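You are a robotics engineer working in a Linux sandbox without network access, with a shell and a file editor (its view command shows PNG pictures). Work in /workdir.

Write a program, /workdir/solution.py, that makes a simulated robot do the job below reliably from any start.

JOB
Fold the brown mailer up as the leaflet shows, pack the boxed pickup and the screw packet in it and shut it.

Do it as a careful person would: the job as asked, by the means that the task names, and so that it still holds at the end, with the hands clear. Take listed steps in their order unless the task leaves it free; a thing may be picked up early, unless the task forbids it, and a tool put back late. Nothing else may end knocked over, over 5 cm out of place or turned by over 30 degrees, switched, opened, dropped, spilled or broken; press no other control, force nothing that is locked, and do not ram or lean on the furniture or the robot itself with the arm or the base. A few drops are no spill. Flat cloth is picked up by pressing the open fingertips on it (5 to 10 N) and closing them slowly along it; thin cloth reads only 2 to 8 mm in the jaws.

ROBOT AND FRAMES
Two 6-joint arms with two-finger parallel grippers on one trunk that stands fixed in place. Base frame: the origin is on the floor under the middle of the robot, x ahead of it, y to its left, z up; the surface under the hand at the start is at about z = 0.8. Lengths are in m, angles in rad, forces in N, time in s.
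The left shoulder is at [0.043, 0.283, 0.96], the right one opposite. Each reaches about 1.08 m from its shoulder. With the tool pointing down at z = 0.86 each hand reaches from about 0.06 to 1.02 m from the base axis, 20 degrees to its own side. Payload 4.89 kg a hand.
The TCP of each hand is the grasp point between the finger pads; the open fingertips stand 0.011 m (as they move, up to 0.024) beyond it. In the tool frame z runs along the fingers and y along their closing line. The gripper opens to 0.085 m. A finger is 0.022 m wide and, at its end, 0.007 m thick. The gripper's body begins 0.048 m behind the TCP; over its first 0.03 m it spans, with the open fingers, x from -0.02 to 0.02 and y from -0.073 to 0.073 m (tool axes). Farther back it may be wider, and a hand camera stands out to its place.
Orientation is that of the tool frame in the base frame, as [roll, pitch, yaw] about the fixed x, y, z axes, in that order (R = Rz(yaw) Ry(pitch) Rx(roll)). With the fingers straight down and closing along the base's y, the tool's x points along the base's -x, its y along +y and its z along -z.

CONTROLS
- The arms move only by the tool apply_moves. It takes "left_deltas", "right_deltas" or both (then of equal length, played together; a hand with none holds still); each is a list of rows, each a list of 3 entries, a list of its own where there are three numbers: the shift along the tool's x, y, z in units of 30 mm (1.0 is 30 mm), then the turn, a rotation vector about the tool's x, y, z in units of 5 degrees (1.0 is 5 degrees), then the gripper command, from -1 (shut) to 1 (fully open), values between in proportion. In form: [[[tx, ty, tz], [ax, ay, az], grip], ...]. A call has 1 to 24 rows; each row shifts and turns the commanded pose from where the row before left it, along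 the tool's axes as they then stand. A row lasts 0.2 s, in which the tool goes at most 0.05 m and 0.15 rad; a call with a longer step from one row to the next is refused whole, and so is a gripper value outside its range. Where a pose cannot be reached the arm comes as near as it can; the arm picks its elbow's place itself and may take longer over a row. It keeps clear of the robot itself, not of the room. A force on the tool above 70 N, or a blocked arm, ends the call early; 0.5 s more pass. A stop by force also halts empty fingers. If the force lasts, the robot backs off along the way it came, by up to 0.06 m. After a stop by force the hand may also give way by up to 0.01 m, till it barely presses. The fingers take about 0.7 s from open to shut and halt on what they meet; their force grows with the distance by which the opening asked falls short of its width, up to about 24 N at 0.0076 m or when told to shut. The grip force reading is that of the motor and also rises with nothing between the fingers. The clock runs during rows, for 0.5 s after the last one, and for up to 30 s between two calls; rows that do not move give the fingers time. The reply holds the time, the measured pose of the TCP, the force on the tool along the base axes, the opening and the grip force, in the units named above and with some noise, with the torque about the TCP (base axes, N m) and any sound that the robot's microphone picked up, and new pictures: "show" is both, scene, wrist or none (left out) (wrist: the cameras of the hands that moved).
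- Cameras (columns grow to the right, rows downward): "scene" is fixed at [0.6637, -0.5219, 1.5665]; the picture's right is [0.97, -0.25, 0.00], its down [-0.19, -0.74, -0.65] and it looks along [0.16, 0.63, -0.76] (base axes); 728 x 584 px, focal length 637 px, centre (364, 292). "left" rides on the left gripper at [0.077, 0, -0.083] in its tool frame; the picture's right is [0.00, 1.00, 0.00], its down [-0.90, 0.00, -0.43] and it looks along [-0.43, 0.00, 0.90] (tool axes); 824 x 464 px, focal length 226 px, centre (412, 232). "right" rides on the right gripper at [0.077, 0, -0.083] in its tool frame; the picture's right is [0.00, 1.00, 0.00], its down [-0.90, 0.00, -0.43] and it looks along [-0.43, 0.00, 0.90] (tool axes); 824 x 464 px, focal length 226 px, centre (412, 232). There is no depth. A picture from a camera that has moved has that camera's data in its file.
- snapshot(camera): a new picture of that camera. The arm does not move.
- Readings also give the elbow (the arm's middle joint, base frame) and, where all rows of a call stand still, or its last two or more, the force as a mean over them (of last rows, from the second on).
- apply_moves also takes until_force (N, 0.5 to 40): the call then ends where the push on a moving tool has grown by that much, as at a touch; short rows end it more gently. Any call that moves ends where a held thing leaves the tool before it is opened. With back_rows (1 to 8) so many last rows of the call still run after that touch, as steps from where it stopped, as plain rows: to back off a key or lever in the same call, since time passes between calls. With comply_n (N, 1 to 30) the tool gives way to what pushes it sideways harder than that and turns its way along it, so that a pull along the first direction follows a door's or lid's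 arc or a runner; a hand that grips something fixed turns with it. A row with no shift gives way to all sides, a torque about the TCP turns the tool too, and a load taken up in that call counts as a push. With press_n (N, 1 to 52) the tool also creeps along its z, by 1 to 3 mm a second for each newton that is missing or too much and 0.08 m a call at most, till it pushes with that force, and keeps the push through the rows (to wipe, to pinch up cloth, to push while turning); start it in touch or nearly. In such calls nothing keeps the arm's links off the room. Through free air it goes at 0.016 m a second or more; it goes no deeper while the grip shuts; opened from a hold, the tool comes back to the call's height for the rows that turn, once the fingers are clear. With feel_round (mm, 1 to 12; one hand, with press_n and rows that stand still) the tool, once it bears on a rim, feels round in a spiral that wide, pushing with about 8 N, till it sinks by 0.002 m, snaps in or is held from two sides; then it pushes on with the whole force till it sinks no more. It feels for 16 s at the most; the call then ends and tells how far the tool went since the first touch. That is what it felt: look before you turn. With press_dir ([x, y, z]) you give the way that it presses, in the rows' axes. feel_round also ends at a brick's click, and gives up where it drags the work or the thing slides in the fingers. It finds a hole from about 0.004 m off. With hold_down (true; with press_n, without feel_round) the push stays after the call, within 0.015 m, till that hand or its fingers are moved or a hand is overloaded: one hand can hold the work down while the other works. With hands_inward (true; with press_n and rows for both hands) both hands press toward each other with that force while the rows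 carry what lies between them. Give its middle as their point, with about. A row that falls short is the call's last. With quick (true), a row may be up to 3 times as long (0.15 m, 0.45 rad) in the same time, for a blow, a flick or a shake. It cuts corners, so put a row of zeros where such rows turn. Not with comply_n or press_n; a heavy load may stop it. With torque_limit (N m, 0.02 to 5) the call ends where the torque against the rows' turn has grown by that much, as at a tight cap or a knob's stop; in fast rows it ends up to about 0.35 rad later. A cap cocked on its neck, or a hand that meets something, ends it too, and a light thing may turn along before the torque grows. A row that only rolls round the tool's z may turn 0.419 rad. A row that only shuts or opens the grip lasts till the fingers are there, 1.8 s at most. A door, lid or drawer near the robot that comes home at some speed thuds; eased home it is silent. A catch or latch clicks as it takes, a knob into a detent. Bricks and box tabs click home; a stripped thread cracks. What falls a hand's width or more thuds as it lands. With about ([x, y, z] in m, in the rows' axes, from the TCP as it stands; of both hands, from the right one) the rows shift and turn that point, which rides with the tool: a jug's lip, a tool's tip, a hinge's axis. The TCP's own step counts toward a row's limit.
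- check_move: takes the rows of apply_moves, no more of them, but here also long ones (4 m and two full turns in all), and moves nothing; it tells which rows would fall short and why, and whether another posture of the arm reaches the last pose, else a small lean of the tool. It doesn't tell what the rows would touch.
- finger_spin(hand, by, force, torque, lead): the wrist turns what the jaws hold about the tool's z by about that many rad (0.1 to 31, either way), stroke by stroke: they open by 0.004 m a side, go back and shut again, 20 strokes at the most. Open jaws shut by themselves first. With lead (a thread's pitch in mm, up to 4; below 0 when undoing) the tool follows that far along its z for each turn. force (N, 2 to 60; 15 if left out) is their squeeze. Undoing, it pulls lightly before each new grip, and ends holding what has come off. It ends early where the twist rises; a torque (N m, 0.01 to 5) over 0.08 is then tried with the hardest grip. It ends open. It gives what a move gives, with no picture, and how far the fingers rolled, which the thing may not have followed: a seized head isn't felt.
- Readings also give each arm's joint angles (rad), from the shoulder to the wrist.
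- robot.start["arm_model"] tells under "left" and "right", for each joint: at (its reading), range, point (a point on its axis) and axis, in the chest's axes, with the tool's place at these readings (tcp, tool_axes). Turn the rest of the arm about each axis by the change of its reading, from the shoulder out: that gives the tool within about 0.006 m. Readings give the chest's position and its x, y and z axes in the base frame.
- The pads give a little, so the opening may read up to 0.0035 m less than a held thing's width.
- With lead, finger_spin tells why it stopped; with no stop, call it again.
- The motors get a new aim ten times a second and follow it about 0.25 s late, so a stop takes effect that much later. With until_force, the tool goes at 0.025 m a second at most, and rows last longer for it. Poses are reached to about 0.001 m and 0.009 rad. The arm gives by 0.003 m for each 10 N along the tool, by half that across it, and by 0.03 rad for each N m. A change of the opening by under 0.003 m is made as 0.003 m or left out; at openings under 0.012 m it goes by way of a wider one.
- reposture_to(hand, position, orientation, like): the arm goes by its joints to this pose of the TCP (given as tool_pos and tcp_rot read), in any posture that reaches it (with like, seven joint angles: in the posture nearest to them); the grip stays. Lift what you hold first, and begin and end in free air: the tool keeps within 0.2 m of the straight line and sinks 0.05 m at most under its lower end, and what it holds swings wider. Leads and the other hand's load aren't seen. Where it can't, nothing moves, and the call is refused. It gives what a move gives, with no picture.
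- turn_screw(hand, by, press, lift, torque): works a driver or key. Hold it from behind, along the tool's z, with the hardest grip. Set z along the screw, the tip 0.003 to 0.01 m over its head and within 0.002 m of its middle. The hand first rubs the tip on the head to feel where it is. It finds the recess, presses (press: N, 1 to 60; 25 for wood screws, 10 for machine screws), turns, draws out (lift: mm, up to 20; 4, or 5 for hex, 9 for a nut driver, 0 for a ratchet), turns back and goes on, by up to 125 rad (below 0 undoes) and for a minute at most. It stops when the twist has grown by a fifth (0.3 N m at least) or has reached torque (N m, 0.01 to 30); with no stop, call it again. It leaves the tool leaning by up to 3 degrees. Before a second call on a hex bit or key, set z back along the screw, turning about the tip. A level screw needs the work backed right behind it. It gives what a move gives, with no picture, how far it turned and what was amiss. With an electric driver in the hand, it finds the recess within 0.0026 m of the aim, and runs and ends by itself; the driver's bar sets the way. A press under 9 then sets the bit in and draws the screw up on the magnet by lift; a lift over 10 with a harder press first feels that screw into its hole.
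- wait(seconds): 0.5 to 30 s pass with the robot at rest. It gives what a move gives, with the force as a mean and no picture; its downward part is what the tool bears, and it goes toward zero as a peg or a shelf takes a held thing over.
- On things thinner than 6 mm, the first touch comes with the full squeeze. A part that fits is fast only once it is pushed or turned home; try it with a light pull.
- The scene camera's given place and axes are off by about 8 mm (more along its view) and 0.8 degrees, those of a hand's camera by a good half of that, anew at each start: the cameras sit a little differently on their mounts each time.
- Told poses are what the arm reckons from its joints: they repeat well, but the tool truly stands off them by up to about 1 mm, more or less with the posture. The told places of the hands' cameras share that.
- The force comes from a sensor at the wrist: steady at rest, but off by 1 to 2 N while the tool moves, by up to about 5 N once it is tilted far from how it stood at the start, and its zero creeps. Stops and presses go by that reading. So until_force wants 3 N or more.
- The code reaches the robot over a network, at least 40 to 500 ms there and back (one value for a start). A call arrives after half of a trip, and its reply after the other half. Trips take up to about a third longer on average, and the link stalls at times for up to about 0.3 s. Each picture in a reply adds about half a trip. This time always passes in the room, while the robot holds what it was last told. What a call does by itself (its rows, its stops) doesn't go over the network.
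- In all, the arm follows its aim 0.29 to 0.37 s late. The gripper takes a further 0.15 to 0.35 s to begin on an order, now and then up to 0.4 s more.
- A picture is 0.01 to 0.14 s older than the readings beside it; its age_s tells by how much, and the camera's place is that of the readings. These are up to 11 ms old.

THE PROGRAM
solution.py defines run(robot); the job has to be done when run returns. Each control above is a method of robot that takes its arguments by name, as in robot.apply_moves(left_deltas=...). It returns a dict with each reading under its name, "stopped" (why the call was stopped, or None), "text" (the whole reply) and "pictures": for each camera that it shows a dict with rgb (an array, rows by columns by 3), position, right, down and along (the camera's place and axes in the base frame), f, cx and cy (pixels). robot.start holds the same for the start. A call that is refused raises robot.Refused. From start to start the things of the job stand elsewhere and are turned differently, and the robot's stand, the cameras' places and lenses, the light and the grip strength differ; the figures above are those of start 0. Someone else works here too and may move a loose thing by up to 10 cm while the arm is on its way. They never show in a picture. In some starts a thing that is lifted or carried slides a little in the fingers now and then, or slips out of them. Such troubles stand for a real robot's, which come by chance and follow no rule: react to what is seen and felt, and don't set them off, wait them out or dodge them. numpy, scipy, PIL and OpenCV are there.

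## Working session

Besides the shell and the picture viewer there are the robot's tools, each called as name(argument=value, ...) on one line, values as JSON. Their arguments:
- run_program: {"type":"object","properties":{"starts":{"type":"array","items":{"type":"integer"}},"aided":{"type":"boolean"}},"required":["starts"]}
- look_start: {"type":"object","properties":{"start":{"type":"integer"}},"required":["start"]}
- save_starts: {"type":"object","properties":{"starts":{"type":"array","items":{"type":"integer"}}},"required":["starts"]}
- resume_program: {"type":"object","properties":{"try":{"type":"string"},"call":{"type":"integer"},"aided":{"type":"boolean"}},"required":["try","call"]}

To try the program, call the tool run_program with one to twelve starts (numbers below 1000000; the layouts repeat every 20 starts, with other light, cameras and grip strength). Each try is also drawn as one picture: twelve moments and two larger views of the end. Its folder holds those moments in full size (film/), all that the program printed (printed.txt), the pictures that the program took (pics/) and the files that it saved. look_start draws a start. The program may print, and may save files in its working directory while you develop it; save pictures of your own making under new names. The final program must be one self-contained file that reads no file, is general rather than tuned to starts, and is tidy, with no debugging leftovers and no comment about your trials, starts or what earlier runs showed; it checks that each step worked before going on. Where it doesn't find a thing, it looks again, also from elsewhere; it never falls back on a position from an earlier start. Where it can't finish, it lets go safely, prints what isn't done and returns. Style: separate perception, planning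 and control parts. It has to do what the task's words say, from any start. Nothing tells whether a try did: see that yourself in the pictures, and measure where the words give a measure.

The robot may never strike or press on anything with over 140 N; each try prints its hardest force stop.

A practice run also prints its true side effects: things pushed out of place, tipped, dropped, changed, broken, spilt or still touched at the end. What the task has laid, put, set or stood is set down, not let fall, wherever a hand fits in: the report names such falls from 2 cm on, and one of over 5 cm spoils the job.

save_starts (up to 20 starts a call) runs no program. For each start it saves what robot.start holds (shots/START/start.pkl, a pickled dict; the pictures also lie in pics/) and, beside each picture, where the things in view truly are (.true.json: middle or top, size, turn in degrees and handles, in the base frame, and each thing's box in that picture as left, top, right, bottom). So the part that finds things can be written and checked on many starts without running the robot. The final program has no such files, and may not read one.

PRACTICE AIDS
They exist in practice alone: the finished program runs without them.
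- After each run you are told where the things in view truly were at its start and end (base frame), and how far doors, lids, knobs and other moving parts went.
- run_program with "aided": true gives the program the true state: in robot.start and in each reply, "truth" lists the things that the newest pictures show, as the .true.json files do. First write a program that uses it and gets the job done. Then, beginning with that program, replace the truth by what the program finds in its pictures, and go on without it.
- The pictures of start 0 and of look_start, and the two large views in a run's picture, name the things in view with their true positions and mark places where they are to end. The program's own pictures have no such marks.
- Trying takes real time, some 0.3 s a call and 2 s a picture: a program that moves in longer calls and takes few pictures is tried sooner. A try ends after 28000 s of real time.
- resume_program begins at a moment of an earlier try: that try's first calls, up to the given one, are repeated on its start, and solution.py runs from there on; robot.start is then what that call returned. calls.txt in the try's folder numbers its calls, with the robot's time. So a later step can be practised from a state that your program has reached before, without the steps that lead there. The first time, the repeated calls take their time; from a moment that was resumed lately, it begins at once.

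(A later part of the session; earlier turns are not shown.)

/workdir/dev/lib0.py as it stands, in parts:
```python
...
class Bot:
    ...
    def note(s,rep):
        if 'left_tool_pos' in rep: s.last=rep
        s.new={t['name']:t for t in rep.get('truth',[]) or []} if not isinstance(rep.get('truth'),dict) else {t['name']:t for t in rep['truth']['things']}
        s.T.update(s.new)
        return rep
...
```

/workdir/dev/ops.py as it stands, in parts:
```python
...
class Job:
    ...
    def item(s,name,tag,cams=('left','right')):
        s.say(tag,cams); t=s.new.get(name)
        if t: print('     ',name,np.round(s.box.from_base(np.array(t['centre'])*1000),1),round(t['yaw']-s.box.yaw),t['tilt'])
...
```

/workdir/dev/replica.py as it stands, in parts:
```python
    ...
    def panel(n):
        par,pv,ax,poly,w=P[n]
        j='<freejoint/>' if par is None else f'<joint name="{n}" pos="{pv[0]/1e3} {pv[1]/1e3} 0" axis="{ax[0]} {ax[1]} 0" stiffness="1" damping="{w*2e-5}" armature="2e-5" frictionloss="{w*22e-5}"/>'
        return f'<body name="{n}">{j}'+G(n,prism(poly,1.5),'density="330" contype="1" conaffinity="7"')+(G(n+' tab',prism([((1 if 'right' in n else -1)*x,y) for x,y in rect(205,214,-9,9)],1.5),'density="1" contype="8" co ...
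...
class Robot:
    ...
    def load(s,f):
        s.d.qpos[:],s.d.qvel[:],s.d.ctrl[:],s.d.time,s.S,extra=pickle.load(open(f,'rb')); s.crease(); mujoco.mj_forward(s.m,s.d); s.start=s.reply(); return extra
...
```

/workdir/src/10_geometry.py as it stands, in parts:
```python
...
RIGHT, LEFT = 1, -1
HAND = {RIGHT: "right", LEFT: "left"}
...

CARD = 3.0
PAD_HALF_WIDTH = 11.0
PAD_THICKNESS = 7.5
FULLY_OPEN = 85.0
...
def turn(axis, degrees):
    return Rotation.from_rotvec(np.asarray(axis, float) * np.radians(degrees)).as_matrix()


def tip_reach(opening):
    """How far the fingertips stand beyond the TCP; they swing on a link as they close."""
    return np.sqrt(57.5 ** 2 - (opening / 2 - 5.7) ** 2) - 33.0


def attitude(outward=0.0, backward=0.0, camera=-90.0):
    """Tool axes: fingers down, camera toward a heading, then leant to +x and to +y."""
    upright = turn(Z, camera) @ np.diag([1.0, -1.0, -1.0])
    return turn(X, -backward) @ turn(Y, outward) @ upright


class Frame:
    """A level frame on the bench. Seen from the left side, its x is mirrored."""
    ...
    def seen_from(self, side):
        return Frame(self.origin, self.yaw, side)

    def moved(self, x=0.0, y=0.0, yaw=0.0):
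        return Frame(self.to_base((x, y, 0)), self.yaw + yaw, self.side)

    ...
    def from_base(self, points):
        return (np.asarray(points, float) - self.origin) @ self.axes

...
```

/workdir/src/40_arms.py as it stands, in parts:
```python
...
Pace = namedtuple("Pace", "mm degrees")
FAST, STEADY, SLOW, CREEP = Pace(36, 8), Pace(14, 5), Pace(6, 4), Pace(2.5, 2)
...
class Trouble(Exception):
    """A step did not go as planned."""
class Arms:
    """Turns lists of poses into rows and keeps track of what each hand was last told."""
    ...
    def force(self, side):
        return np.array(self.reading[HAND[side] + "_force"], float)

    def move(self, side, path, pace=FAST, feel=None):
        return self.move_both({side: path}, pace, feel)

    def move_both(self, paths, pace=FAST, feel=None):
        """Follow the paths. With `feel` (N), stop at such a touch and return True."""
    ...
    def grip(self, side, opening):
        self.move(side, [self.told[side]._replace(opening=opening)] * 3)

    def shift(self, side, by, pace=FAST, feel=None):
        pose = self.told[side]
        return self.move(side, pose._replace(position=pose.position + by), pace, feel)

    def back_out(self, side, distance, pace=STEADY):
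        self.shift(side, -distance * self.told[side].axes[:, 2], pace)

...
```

View /workdir/view/wr.png

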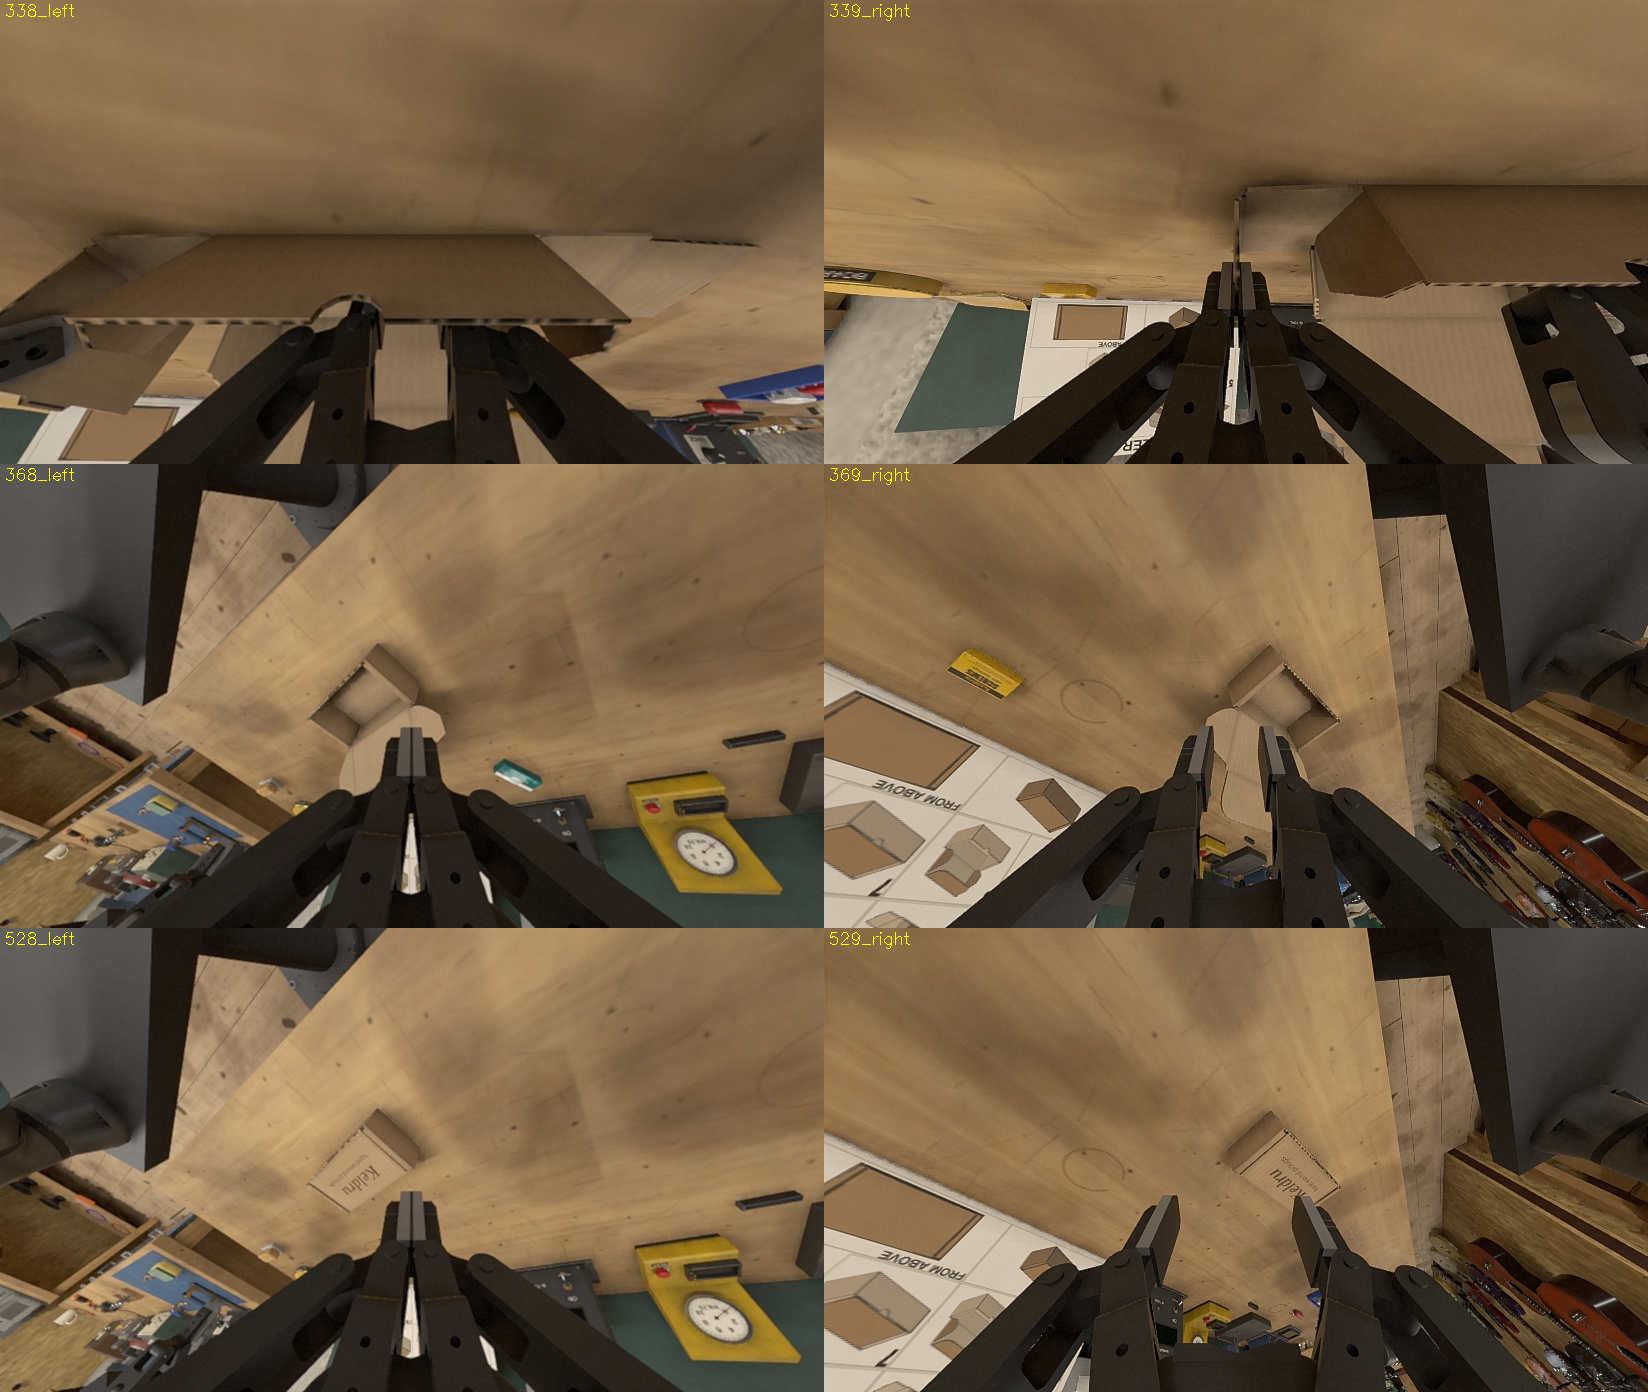

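```bash
cd /workdir && cat > src/20_mailer.py <<'E'
# ---------------------------------------------------------------------------
# The things of the job, in mm. The mailer's frame lies under the middle of its
# floor, with x along its length and y toward the lid.
# ---------------------------------------------------------------------------

FRONT, BACK = -1, 1
END = {FRONT: "front", BACK: "back"}
HALF_LENGTH, HALF_WIDTH, WALL = 88.0, 46.5, 59.0

Panel = namedtuple("Panel", "parent hinge flat outline")
Mailer = namedtuple("Mailer", "frame folds")
Item = namedtuple("Item", "name size hues hand")

PICKUP = Item("boxed pickup", (92.0, 36.0, 18.0), (150, 200), LEFT)
SCREWS = Item("screw packet", (60.0, 40.0, 16.0), (36, 60), RIGHT)


def rectangle(x0, x1, y0, y1):
    return [(x0, y0), (x1, y0), (x1, y1), (x0, y1)]


def cut_blank():
    """The panels of the flat blank; each follows the one that it is hinged to."""
    rim, nose = HALF_WIDTH + WALL, 195.0
    tuck = [(72.5, nose), (72, 228), (67, 241), (55, 247)]
    ear = np.array([(85, 49.5), (123, 49.5), (127, 54), (127, 87), (103, 102), (85, 103.5)])
    wing = [(77, 107.5), (89, 110), (102, 118), (115, 130), (127, 146), (127, 171), (77, 189.5)]
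    panels = {
        "floor": Panel(None, 0.0, Y, rectangle(-HALF_LENGTH, HALF_LENGTH, -HALF_WIDTH, HALF_WIDTH)),
        "front wall": Panel("floor", HALF_WIDTH, -Y, rectangle(-85, 85, -rim, -HALF_WIDTH)),
        "back wall": Panel("floor", HALF_WIDTH, Y, rectangle(-85, 85, HALF_WIDTH, rim)),
        "lid": Panel("back wall", rim, Y, rectangle(-77, 77, rim, nose)),
        "tuck flap": Panel("lid", nose, Y, tuck + [(-x, y) for x, y in tuck[::-1]])}
    for side, hand in HAND.items():
        for name, parent, hinge, outline in (
                ("front ear", "front wall", 85.0, ear * (1, -1)),
                ("back ear", "back wall", 85.0, ear),
                ("outer wall", "floor", HALF_LENGTH, rectangle(HALF_LENGTH, 147.2, -47.5, 47.5)),
                ("wall top", hand + " outer wall", 147.2, rectangle(147.2, 154, -44, 44)),
                ("inner wall", hand + " wall top", 154.0, [(154, -44), (211.5, -41), (211.5, 41), (154, 44)]),
                ("lid wing", "lid", 77.0, wing)):
            panels[f"{hand} {name}"] = Panel(parent, hinge, side * X, np.multiply(outline, (side, 1)))
    return panels


PANELS = cut_blank()
FLAT = {name: 0.0 for name, panel in PANELS.items() if panel.parent}


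E
cat > src/35_planning.py <<'E'
# ---------------------------------------------------------------------------
# Planning. Paths are laid out for the right hand; a frame seen from the left
# side mirrors them. Card springs back about halfway, so folds go far past square.
# ---------------------------------------------------------------------------

HUB = (0.0, 30.0)
OVERHANG_PLACE, TURNING_PLACE = 70.0, 195.0


class Crease:
    """A hinge line: a point on it, the way its panel lies when flat and the way it folds."""

    def __init__(self, point, flat, folded):
        self.point, self.flat, self.folded = (np.array(v, float) for v in (point, flat, folded))

    def direction(self, angle):
        return self.flat * np.cos(np.radians(angle)) + self.folded * np.sin(np.radians(angle))

    def swing(self, angle):
        return turn(np.cross(self.flat, self.folded), angle)

    def at(self, angle, radius):
        return self.point + radius * self.direction(angle)

    def outside(self, angle, radius, gap=0.0):
        return self.at(angle, radius) - self.direction(angle + 90) * (CARD / 2 + gap)

    def behind(self, angle, radius, axes):
        """Where shut fingertips stand when they touch the panel's outer face."""
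        across = np.abs(self.direction(angle + 90) @ axes)
        return self.outside(angle, radius, PAD_HALF_WIDTH * across[0] + PAD_THICKNESS * across[1])


SIDE_CREASE = Crease((HALF_LENGTH, 0, CARD / 2), X, Z)
LID_CREASE = Crease((0, HALF_WIDTH, WALL + CARD / 2), Z, -Y)


def wall_crease(end, x):
    return Crease((x, end * HALF_WIDTH, CARD / 2), end * Y, Z)


def wing_crease(lid):
    return Crease(LID_CREASE.at(lid, 46) + 77 * X, X, LID_CREASE.direction(lid + 90))


def tuck_crease(lid):
    return Crease(LID_CREASE.at(lid, 89.5), LID_CREASE.direction(lid), LID_CREASE.direction(lid + 90))


def between(keys, step=6.0):
    """Rows of numbers from key to key, with the first number changing by `step` at most."""
    keys = np.array(keys, float)
    rows = [keys[0]]
    for a, b in zip(keys, keys[1:]):
        rows += list(np.linspace(a, b, 1 + max(1, int(np.ceil(abs(b[0] - a[0]) / step))))[1:])
    return rows


def sweep(frame, crease, keys):
    """Shut fingertips push a panel round. Keys: fold angle, radius and the hand's attitude."""
    return [frame.pose(crease.behind(angle, radius, attitude(*lean)), attitude(*lean))
            for angle, radius, *lean in between(keys)]


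def raised(pose, by):
    return pose._replace(position=pose.position + Z * by)


def drawn_back(pose, by):
    return pose._replace(position=pose.position - pose.axes[:, 2] * by)


def lookout(frame, shift=0.0):
    return frame.pose((195, 65 + shift, 195), attitude(28, -5 + shift / 5, -90))


def place_ahead(bench, inside):
    """The place straight before the robot that lies so far inside the bench's edge."""
    inward = bench.axes[:, 1]
    return Frame([(bench.origin @ inward + inside) / inward[0], 0, bench.origin[2]], bench.yaw)


def work_place(bench, distance, deepest):
    wanted = bench.from_base([distance, 0, bench.origin[2]])[1]
    place = place_ahead(bench, np.clip(wanted, OVERHANG_PLACE + 10, deepest))
    return Frame(place.origin, -90 + wrapped(bench.yaw + 90) / 3)


def next_slide(blank, bench):
    """Where the hands take the blank next: clear of the other things, round, then to the edge."""
    hub, goal = blank.moved(*HUB), place_ahead(bench, OVERHANG_PLACE).moved(*HUB)
    twist = wrapped(goal.yaw - blank.yaw)
    off = goal.from_base(hub.origin)
    if abs(twist) < 3.5 and abs(off[0]) < 30 and abs(off[1]) < 5:
        return None
    if abs(twist) > 20:
        goal = place_ahead(bench, TURNING_PLACE)
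        twist = np.clip(twist, -70, 70) if goal.from_base(hub.origin)[1] < 45 else 0.0
    return Frame(hub.origin, -90 - twist / 2), Frame(goal.origin, -90 + twist / 2)


def slide_path(start, end, side):
    frames = [Frame(start.origin + (end.origin - start.origin) * share,
                    start.yaw + (end.yaw - start.yaw) * share, side) for share in np.linspace(0, 1, 13)]
    return [frame.pose((88, 0, CARD), attitude(14, 0, -45), at=(11, 0, 0)) for frame in frames]


def holding_pose(frame, x, y, lean):
    return frame.pose((x, y, CARD), attitude(*lean), at=(PAD_HALF_WIDTH, 0, 0))


def front_pinch(frame, angle, opening=0.0, lift=0.0, roll=0.0):
    tilt = turn(Y, roll)
    point = tilt @ wall_crease(FRONT, 35).at(angle, 30) + Z * lift
    return frame.pose(point, tilt @ attitude(22, angle - 90, 0), opening)


def ear_pinch(frame, back, opening=0.0, lift=0.0):
    crease = wall_crease(BACK, 85)
    point = crease.at(back, 24) + 24 * crease.direction(back + 90) + Z * lift
    return frame.pose(point, attitude(0, 60 - back, -90), opening)


def hook_front_path(frame):
    """A finger's side takes the front wall by the edge that overhangs the bench."""
    crease, lean = wall_crease(FRONT, 40), (10, -25, -90)
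    hook = [frame.pose(crease.at(angle, radius), attitude(*lean), at=(-PAD_HALF_WIDTH, 0, -16))
            for angle, radius in between([(0, 72), (1, 59), (50, 58)])]
    return hook + sweep(frame, crease, [(60, 45, *lean), (100, 48, *lean), (80, 48, *lean), (30, 54, *lean)])


def crease_front_path(frame):
    return sweep(frame, wall_crease(FRONT, 40),
                 [(30, 54, 10, -25, -90), (60, 48, 10, -25, -90), (110, 46, 15, -20, -90),
                  (140, 41, 15, -10, -90), (155, 41, 15, -10, -90)])


def lift_back_paths(frame):
    """The way in under the lid of the tilted blank, and from there up."""
    crease, axes = wall_crease(BACK, 52), turn(Z, 28) @ attitude(56, 0, -180)
    under = [frame.pose((105, 245, 24), axes), frame.pose((52, 212, 22), axes)]
    return under, [frame.pose(crease.behind(angle, 170, axes), axes) for angle, in between([(12,), (97,)])]


def crease_back_path(frame, back):
    crease = wall_crease(BACK, -40)
    upright = [frame.pose(crease.at(angle, radius), attitude(12, 0, -90), at=(12, 0, -20))
               for angle, radius in between([(back - 3, 212), (back, 200), (88, 200)])]
    return upright + sweep(frame, crease,
                           [(100, 182, 12, 0, -90), (128, 182, 12, 15, -90), (131, 120, 12, 15, -90),
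                            (134, 46, 12, 15, -90), (151, 43, 12, 15, -90)])


def ear_path(frame, end, wall):
    crease = Crease(wall_crease(end, 85).at(wall, 17), X, -end * Y)
    away = end == BACK
    start = frame.pose(crease.point + (22, end * 48, 0), attitude(48, 0, -90))
    return [start] + sweep(frame, crease,
                           [(-20, 31, 48, 0, -90), (30, 31, 48, -8 * away, -90), (60, 29, 42, -20 * away, -90),
                            (90, 27, 30, -24 * away, -90), (130, 29, 18, -20 * away, -90),
                            (166 + 4 * away, 31, 15, -4 - 12 * away, -90)])


def lift_side_paths(frame):
    """The way in under the side flap of the tilted mailer, and from there up."""
    under = [frame.pose((x, 0, z), attitude(58, 0, -180))
             for x, z in ((260, 130), (250, 40), (235, 26), (200, 26))]
    up = [frame.pose(SIDE_CREASE.at(angle, 125), attitude(lean, 0, -180), at=(12, 0, -22))
          for angle, lean in between([(22, 58), (40, 58), (55, 40)])]
    return under, up + sweep(frame, SIDE_CREASE, [(62, 105, 38, 0, -180), (96, 105, 38, 0, -180)])


def astride(frame, inner, height, opening):
    """Jaws over the side wall, with the inner finger's face at x = `inner`."""
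    return frame.pose((inner + opening / 2, -4, CARD + height), attitude(0, -18, -90), opening)


def roll_side_paths(frame):
    """One finger stands the side flap up and lays its end level; then both roll that down."""
    up = [frame.pose(SIDE_CREASE.at(angle, radius) - 9 * Y, attitude(lean, -18, -90), 70, at=(0, 50, -17))
          for angle, radius, lean in between([(28, 148, 25), (40, 126, 25), (85, 125, 0)])]
    top = Crease((85, 0, 61), Z, -X)
    over = [astride(frame, x + PAD_THICKNESS, z, 70)
            for x, _, z in (top.outside(angle, 50) for angle, in between([(10,), (88,)], 10))]
    down = [astride(frame, *key) for key in ((42, 48, 80), (45, 32, 74), (53, 17, 57), (59, 11, 44))]
    return up + over, down


def bend_lid_path(frame):
    crease = Crease(LID_CREASE.point + 40 * X, Z, Y)
    return sweep(frame, crease, [(-14, 125, 12, -25, -90), (30, 125, 12, -10, -90), (68, 122, 12, 0, -90)])


def item_grasp(item, place, box, shoulder):
    """The grasp of an item, with the camera toward the robot, and its low way into the box."""
    away = place.origin - shoulder
    radial = np.degrees(np.arctan2(away[1], away[0]))
    quarter = min((k for k in range(4) if item.size[1 - k % 2] < 65),
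                  key=lambda k: np.cos(np.radians(place.yaw + 90 * k - radial)))
    width, frame = item.size[1 - quarter % 2], place.moved(yaw=90 * quarter)
    axes = attitude(-15 * np.cos(np.radians(frame.yaw - radial)), 0, 0)
    laid = turn(Z, -90 * (quarter % 2)) @ axes
    way = [box.seen_from(item.hand).pose((x, y, z + 6), laid, width)._replace(opening=width - 9)
           for x, y, z in ((240, 200, 42), (220, 0, 42), (160, 0, 76), (0, 0, 76), (0, 0, 0))]
    return frame.pose((0, 0, 6), axes, width), way


def lid_pinch(frame, lid):
    return frame.pose(LID_CREASE.at(lid, 44) + 60 * X, attitude(68, -lid, -180), 60)


def wing_path(frame, lid):
    crease, axes = wing_crease(lid), attitude(68, -lid, -180)
    return [frame.pose(crease.behind(angle, radius, crease.swing(follow) @ axes), crease.swing(follow) @ axes)
            for angle, radius, follow in between([(-30, 42, 0), (64, 41, 0), (120, 39, 5), (167, 38, 24)], 8)]


def over_lid(backward):
    return attitude(20, backward, -180)


def tuck_path(frame, lid):
    crease = tuck_crease(lid)
    begin = [frame.pose(crease.at(angle, 52) + (-15, 12, -14), over_lid(5))
             for angle, in between([(-22,), (28,)], 8)]
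    return begin + [frame.pose(crease.behind(angle, radius, over_lid(lean)) - 15 * X, over_lid(lean))
                    for angle, radius, lean in between([(38, 42, 5), (80, 41, 20), (134, 40, 10)])]


def tuck_pinch(frame, lid, tuck):
    return frame.pose(tuck_crease(lid).at(tuck, 14) - 15 * X, over_lid(-lid - tuck), 50)


def shut_paths(frame, lid):
    """The open jaws cradle lid and tuck, swing them over the rim, and press the lid down."""
    def cradle(angle, tuck, rear, front):
        a, b = LID_CREASE.outside(angle, 89.5 - rear), tuck_crease(angle).outside(tuck, front)
        lean = -np.degrees(np.arctan2(a[2] - b[2], a[1] - b[1]))
        return frame.pose((a + b) / 2, over_lid(lean), np.linalg.norm(a - b), at=(0, 0, 4))

    catch = [frame.pose(tuck_crease(lid).outside(tuck, radius), over_lid(lean), gap, at=(0, -gap / 2 - 1, 4))
             for tuck, radius, gap, lean in between([(62, 47, 62, 50), (90, 42, 58, 50), (120, 42, 46, 40)])]
    swing = [cradle(*key) for key in between([(lid, 126, 27, 43), (25, 126, 27, 43), (50, 124, 29, 36),
                                              (60, 121, 31, 31), (68, 108, 34, 22)], 3)]
    press = [frame.pose(LID_CREASE.outside(angle, 56), over_lid(lean), gap, at=(0, gap / 2, 4))
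             for angle, gap, lean in between([(68, 38, -16), (72, 50, -20), (93, 60, -32)], 1.5)]
    return catch, swing, press


E
python3 - <<'E'
p='/workdir/src/10_geometry.py'; t=open(p).read()
t=t.replace('''def tip_reach(opening):''','''def wrapped(degrees):
    return (degrees + 180) % 360 - 180


def tip_reach(opening):''')
open(p,'w').write(t)
E
cat > src/50_job.py <<'E'
class Job:
    """The steps of the leaflet. Each is done from a fresh look and checked by the next."""

    def __init__(self, robot):
        self.arms, self.eyes = Arms(robot), Eyes(robot)
        self.shoulders = {side: 1000 * np.array(robot.start["arm_model"][name]["point"][0], float)
                          for side, name in HAND.items()}
        self.bench = self.mailer = None

    def frame(self, side=RIGHT):
        return self.mailer.frame.seen_from(side)

    def fold(self, name):
        return self.mailer.folds[name]

    def expect(self, folds=(), frame=None):
        self.mailer = Mailer(frame or self.mailer.frame, {**self.mailer.folds, **dict(folds)})

    def travel(self, goals):
        """Up, across above everything that is being folded, and down to the goals."""
        ceiling = (self.bench.origin[2] if self.bench else BENCH_HEIGHT) + 245
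        self.arms.move_both({side: [raised(pose, max(0, ceiling - pose.position[2]))
                                    for pose in (self.arms.told[side], goal)] + [goal]
                             for side, goal in goals.items()})

    def park(self, *sides):
        self.travel({side: lookout(self.frame(side)) for side in sides})

    def look(self):
        self.park(LEFT, RIGHT)
        self.mailer = self.eyes.mailer(self.mailer)

    def survey(self):
        views = []
        for y, z, lean in ((430, 290, (10, 10, -90)), (600, 280, (10, -20, -90))):
            self.travel({side: Frame((0, 0, BENCH_HEIGHT), -90, side).pose((190, y, z), attitude(*lean))
                         for side in HAND})
            views += self.eyes.views()
        self.bench, self.mailer = self.eyes.bench(views), self.eyes.blank(views)

    def calibrate(self):
        hub, views = self.frame().moved(*HUB).origin, []
        for point, lean in (((90, 0, 130), (25, 0, 0)), ((190, 0, 110), (25, 0, -170)), ((130, 40, 170), (15, 0, -90))):
            self.travel({side: Frame(hub, -90, side).pose(point, attitude(*lean)) for side in HAND})
            views += self.eyes.views()
        self.mailer = self.eyes.calibrate(views, self.mailer)

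    def slide(self, start, end):
        arms = self.arms
        paths = {side: slide_path(start, end, side) for side in HAND}
        arms.move_both({side: raised(path[0], 40) for side, path in paths.items()})
        free = {side: arms.force(side)[2] for side in HAND}
        height = {side: 3.0 for side in HAND}
        for _ in range(8):
            arms.move_both({side: [raised(paths[side][0], height[side])] * 3 for side in HAND}, STEADY)
            missing = {side: 7 - (arms.force(side)[2] - free[side]) for side in HAND}
            if max(map(abs, missing.values())) < 1.5:
                break
            height = {side: height[side] - missing[side] / 3 for side in HAND}
        self.note("pressed", height, missing)
        arms.move_both({side: [raised(pose, height[side]) for pose in paths[side][1:]] for side in HAND}, STEADY)
        self.note("slid")
        arms.move_both({side: raised(arms.told[side], 30) for side in HAND}, STEADY)
        self.expect(frame=Frame(end.origin, self.frame().yaw + end.yaw - start.yaw).moved(-HUB[0], -HUB[1]))

    def look_at_blank(self):
        hub = self.frame().moved(*HUB).origin
        over = [np.clip(hub[0], 400, 680), hub[1], hub[2]]
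        self.arms.move_both({side: lookout(Frame(over, -90, side)) for side in HAND})
        self.mailer = self.eyes.mailer(self.mailer)

    def bring_to_edge(self):
        for stroke in range(12):
            self.look_at_blank()
            if stroke == 1:
                self.calibrate()
            slide = next_slide(self.frame(), self.bench)
            if slide is None:
                return
            self.slide(*slide)
        raise Trouble("the blank does not slide to the edge")

    def hold_down(self, side, x, y, lean=(28, 0, 0), push=11):
        pose = holding_pose(self.frame(side), x, y, lean)
        self.arms.move(side, [raised(pose, 130), raised(pose, 80)])
        self.arms.move(side, raised(pose, 5), STEADY)
        self.arms.move(side, raised(pose, -push), CREEP)

    def lift_off(self, side):
        self.arms.shift(side, 100 * Z, STEADY)

    def pinch(self, side, pose, far=50, farther=120):
        self.arms.move(side, [drawn_back(pose, farther), drawn_back(pose, far)])
        self.arms.move(side, pose, STEADY)
        self.arms.grip(side, 0)
        self.note("pinched")

    def pinch_front(self, side):
        self.pinch(side, drawn_back(front_pinch(self.frame(side), self.fold("front wall"), 30), 1))

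    def unpinch(self, side, far=90):
        self.arms.grip(side, 25)
        self.arms.back_out(side, far)

    def push(self, side, path, back_to, pace=SLOW):
        """Fold along the path, then let the panel spring back against the finger."""
        self.arms.move(side, path[0], STEADY)
        self.arms.move(side, path, pace)
        self.note("pushed")
        self.arms.move(side, path[back_to:][::-1], STEADY)

    def carry(self, place):
        front = self.fold("front wall")
        self.pinch_front(LEFT)
        self.arms.move(LEFT, front_pinch(self.frame(LEFT), front, lift=2), SLOW)
        self.expect(frame=place)
        self.arms.move(LEFT, [front_pinch(self.frame(LEFT), front, lift=lift) for lift in (2, 0)], STEADY)
        self.unpinch(LEFT)

    def hook_front(self):
        path = hook_front_path(self.frame())
        self.hold_down(LEFT, 15, -5)
        self.arms.move(RIGHT, [raised(path[0], 120), raised(path[0], 35)])
        if self.arms.move(RIGHT, path[0], SLOW, feel=6):
            raise Trouble("no room beside the bench's edge")
        self.arms.move(RIGHT, path[1:], SLOW)
        self.lift_off(LEFT)
        self.expect({"front wall": 50})

    def crease_front(self):
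        path = crease_front_path(self.frame())
        self.hold_down(LEFT, 15, 32, (28, 14, 0), 10)
        self.arms.move(RIGHT, [raised(path[0], 110), raised(path[0], 45)])
        self.push(RIGHT, path, 4)
        self.lift_off(LEFT)
        self.expect({"front wall": 83})

    def lift_back(self):
        arms, front = self.arms, self.fold("front wall")
        self.pinch_front(LEFT)
        arms.move(LEFT, front_pinch(self.frame(LEFT), front, lift=2), SLOW)
        arms.move(LEFT, [front_pinch(self.frame(LEFT), front - 42 * share, lift=2 + 8 * share)
                         for share in (1 / 3, 2 / 3, 1)], SLOW)
        self.note("tilted")
        under, up = lift_back_paths(self.frame())
        arms.move(RIGHT, [raised(under[0], 130), raised(under[0], 30)])
        arms.move(RIGHT, under, STEADY)
        arms.move(LEFT, [front_pinch(self.frame(LEFT), front - 25, lift=5),
                         front_pinch(self.frame(LEFT), front - 8)], SLOW)
        self.unpinch(LEFT, 50)
        self.hold_down(LEFT, 35, -24, (0, -12, -90))
        self.push(RIGHT, up, 4, BRISK)
        arms.shift(RIGHT, self.frame().axes @ (60, 20, 0))
        self.lift_off(LEFT)
        self.expect({"back wall": 45})

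    def crease_back(self):
        path = crease_back_path(self.frame(), self.fold("back wall"))
        self.hold_down(LEFT, 165, 0)
        self.arms.move(RIGHT, [self.frame().pose((60, 150, 260), attitude(12, 0, -90)), raised(path[0], 60)])
        self.push(RIGHT, path, 4, BRISK)
        self.arms.back_out(RIGHT, 70)
        self.lift_off(LEFT)
        self.expect({"back wall": 73})

    def fold_ears(self, side):
        self.hold_down(-side, 40, -7, (22, 0, 0))
        for end, name in END.items():
            path = ear_path(self.frame(side), end, self.fold(name + " wall"))
            self.arms.move(side, [raised(drawn_back(path[0], 60), 60), drawn_back(path[0], 60)])
            self.push(side, path, 12)
            self.arms.back_out(side, 80)
            self.expect({f"{HAND[side]} {name} ear": 86})
        self.lift_off(-side)

    def lift_side(self, side, tilt, level):
        under, up = lift_side_paths(self.frame(side))
        self.arms.move(-side, tilt, SLOW)
        self.note("lifted")
        self.arms.move(side, under[:2])
        self.arms.move(side, under[2:], STEADY)
        self.arms.move(-side, level, SLOW)
        self.push(side, up, 3)
        self.arms.back_out(side, 60)
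        self.expect({HAND[side] + " outer wall": 42})

    def roll_side(self, side, square_up=None):
        arms, frame = self.arms, self.frame(side)
        over, down = roll_side_paths(frame)
        arms.move(side, [raised(over[0], 70)] * 2)
        arms.move(side, over[0], STEADY)
        arms.move(side, over, SLOW)
        if square_up:
            arms.move(-side, square_up, SLOW)
        self.note("level")
        arms.heard.clear()
        arms.move(side, down, CREEP)
        self.note("low")
        for opening in (9.8, 10.6, 9.0):
            arms.move(side, [astride(frame, 76, 15, 16)] + [astride(frame, 80, 19, opening)] * 3, SLOW)
            arms.move(side, [astride(frame, 80, 4, opening)] * 4, Pace(1.5, 1))
            self.note("locked", arms.heard)
            if arms.heard:
                break
        arms.move(side, [astride(frame, 72, 9, 25)] * 3)
        arms.back_out(side, 80)
        hand = HAND[side]
        self.expect({hand + " outer wall": 89.5, hand + " wall top": 81, hand + " inner wall": 98.5,
                     "front wall": 88.5, "back wall": 88.5})

    def lift_first_side(self):
        frame, front = self.frame(LEFT), self.fold("front wall")
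        self.pinch_front(LEFT)
        self.lift_side(RIGHT, [front_pinch(frame, front - 9, 0, 15, 4), front_pinch(frame, front - 18, 0, 36, 8)],
                       [front_pinch(frame, front), front_pinch(frame, 89)])
        self.unpinch(LEFT, 70)

    def roll_first_side(self):
        frame = self.frame(LEFT)
        self.pinch(LEFT, ear_pinch(frame, self.fold("back wall"), 34), 50, 80)
        self.arms.move(LEFT, ear_pinch(frame, 78, lift=-2), SLOW)
        self.roll_side(RIGHT, [ear_pinch(frame, 87, lift=-1), ear_pinch(frame, 87, lift=-4)])
        self.unpinch(LEFT)

    def fold_second_side(self):
        frame = self.frame(RIGHT)
        self.pinch_front(RIGHT)
        self.lift_side(LEFT, [front_pinch(frame, 88, 0, 15, 4), front_pinch(frame, 88, 0, 30, 8)],
                       front_pinch(frame, 88))
        self.roll_side(LEFT)
        self.unpinch(RIGHT)

    def bend_lid_back(self):
        path = bend_lid_path(self.frame(LEFT))
        self.pinch_front(RIGHT)
        self.arms.move(LEFT, [raised(self.arms.told[LEFT], 60), raised(path[0], 70)])
        self.push(LEFT, path, 4, BRISK)
        self.unpinch(RIGHT)
        self.expect({"lid": -30})

    def pack(self, item, floor):
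        arms, side = self.arms, item.hand
        place = self.eyes.item(item)
        grasp, way = item_grasp(item, place, self.frame(), self.shoulders[side])
        wide = grasp._replace(opening=min(FULLY_OPEN, grasp.opening + 26))
        home = (self.shoulders[side] - place.origin) * (1, 1, 0)
        arms.move(side, wide._replace(position=wide.position + 130 * Z + 40 * home / np.linalg.norm(home)))
        self.eyes.item(item, side)
        arms.move(side, raised(wide, 40))
        self.eyes.item(item, side)
        arms.move(side, wide, STEADY)
        arms.grip(side, way[0].opening)
        self.note("gripped")
        arms.carrying = True
        arms.shift(side, 40 * Z, STEADY)
        arms.move(side, way[:-1], Pace(20, 6))
        self.eyes.item(item, side)
        arms.move(side, raised(way[-1], 36), STEADY)
        arms.move(side, raised(way[-1], floor - 4), CREEP, feel=3.5)
        arms.carrying = False
        arms.shift(side, 1.5 * Z)
        arms.grip(side, grasp.opening + 4)
        arms.shift(side, 60 * Z, STEADY)

    def fold_wing(self, side):
        path = wing_path(self.frame(side), self.fold("lid"))
        self.arms.move(side, [drawn_back(path[0], 60), drawn_back(path[0], 30)])
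        self.push(side, path, 11)
        self.arms.back_out(side, 50)
        self.expect({HAND[side] + " lid wing": 86})

    def fold_lid_flaps(self):
        arms, lid = self.arms, self.fold("lid")
        self.pinch(LEFT, lid_pinch(self.frame(LEFT), lid), 85, 115)
        self.fold_wing(RIGHT)
        path = tuck_path(self.frame(), lid)
        self.travel({RIGHT: raised(path[0], 55)})
        self.push(RIGHT, path + path[-1:] * 8, 9)
        arms.shift(RIGHT, 40 * Z, STEADY)
        self.pinch(RIGHT, tuck_pinch(self.frame(), lid, 66), 45, 75)
        self.unpinch(LEFT)
        arms.shift(RIGHT, -2 * Z)
        self.fold_wing(LEFT)
        arms.shift(RIGHT, 2 * Z)
        self.unpinch(RIGHT, 55)
        self.expect({"tuck flap": 66})

    def shut_lid(self):
        catch, swing, press = shut_paths(self.frame(), self.fold("lid"))
        self.travel({RIGHT: raised(catch[0], 40)})
        self.arms.move(RIGHT, catch + swing, SLOW)
        self.note("swung")
        self.arms.move(RIGHT, press, CREEP)
        self.note("pressed")
        self.arms.shift(RIGHT, 40 * Z, SLOW)
        self.expect({"lid": 89, "tuck flap": 90, "left lid wing": 89, "right lid wing": 89})

    def steps(self):
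        return [("survey", self.survey), ("edge", self.bring_to_edge), ("hook", self.hook_front),
                ("carry1", lambda: self.carry(work_place(self.bench, 450, 190))),
                ("front", self.crease_front), ("back1", self.lift_back), ("back2", self.crease_back),
                ("carry2", lambda: self.carry(work_place(self.bench, 525, 290))),
                ("earsR", lambda: self.fold_ears(RIGHT)), ("earsL", lambda: self.fold_ears(LEFT)),
                ("liftR", self.lift_first_side), ("sideR", self.roll_first_side), ("sideL", self.fold_second_side),
                ("bend", self.bend_lid_back), ("pack1", lambda: self.pack(PICKUP, 3)),
                ("pack2", lambda: self.pack(SCREWS, 21)), ("flaps", self.fold_lid_flaps), ("shut", self.shut_lid)]


E
sed -i 's/^FAST, STEADY, SLOW, CREEP = .*/FAST, STEADY, BRISK, SLOW, CREEP = Pace(36, 8), Pace(14, 5), Pace(10, 5), Pace(6, 4), Pace(2.5, 2)/' src/40_arms.py
sed -i 's/^CARD = 3.0/BENCH_HEIGHT = 800.0\nCARD = 3.0/' src/10_geometry.py
python3 - <<'E'
import pickle
s=pickle.load(open('/workdir/shots/0/start.pkl','rb')); print(s['arm_model']['left']['point'][:2], s['arm_model']['left']['range']); print({k:v for k,v in s['pictures']['left'].items() if k!='rgb'})
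for i in range(20):
    s=pickle.load(open(f'/workdir/shots/{i}/start.pkl','rb')); print(s['chest position'],s['pictures']['left']['f'],end=' ')
E
```

```text
[[0.06, 0.42, 0.0], [0.0432, 0.283, 0.0]] [[-2.96706, 2.96706], [-1.65806, 1.95477], [0.0, 0.0], [0.03491, 2.86234], [-1.15192, 4.76475], [-2.96706, 2.96706], [-3.05433, 3.05433]]
{'position': array([0.4345, 0.2281, 1.1562]), 'right': array([-9.e-04,  1.e+00, -1.e-03]), 'down': array([0.9028, 0.0012, 0.4302]), 'along': array([ 4.302e-01, -5.000e-04, -9.028e-01]), 'f': 225.6, 'cx': 412.0, 'cy': 232.0, 'age_s': 0.05}
[-0.0001, -0.0001, 0.9601] 225.6 [-0.0, 0.0, 0.9601] 225.6 [-0.0, 0.0001, 0.9599] 225.6 [-0.0, -0.0001, 0.9601] 225.6 [-0.0, 0.0001, 0.9599] 225.6 [-0.0, -0.0001, 0.9599] 225.6 [-0.0002, -0.0, 0.9598] 225.6 [-0.0001, -0.0001, 0.96] 225.6 [-0.0, 0.0001, 0.9601] 225.6 [-0.0001, -0.0001, 0.9601] 225.6 [0.0001, -0.0001, 0.9599] 225.6 [0.0, 0.0001, 0.9602] 225.6 [0.0001, 0.0001, 0.96] 225.6 [-0.0, 0.0002, 0.96] 225.6 [0.0002, -0.0, 0.96] 225.6 [0.0, -0.0, 0.96] 225.6 [-0.0001, -0.0001, 0.96] 225.6 [0.0002, 0.0, 0.9599] 225.6 [0.0002, -0.0, 0.9602] 225.6 [-0.0001, 0.0, 0.9601] 225.6 
```

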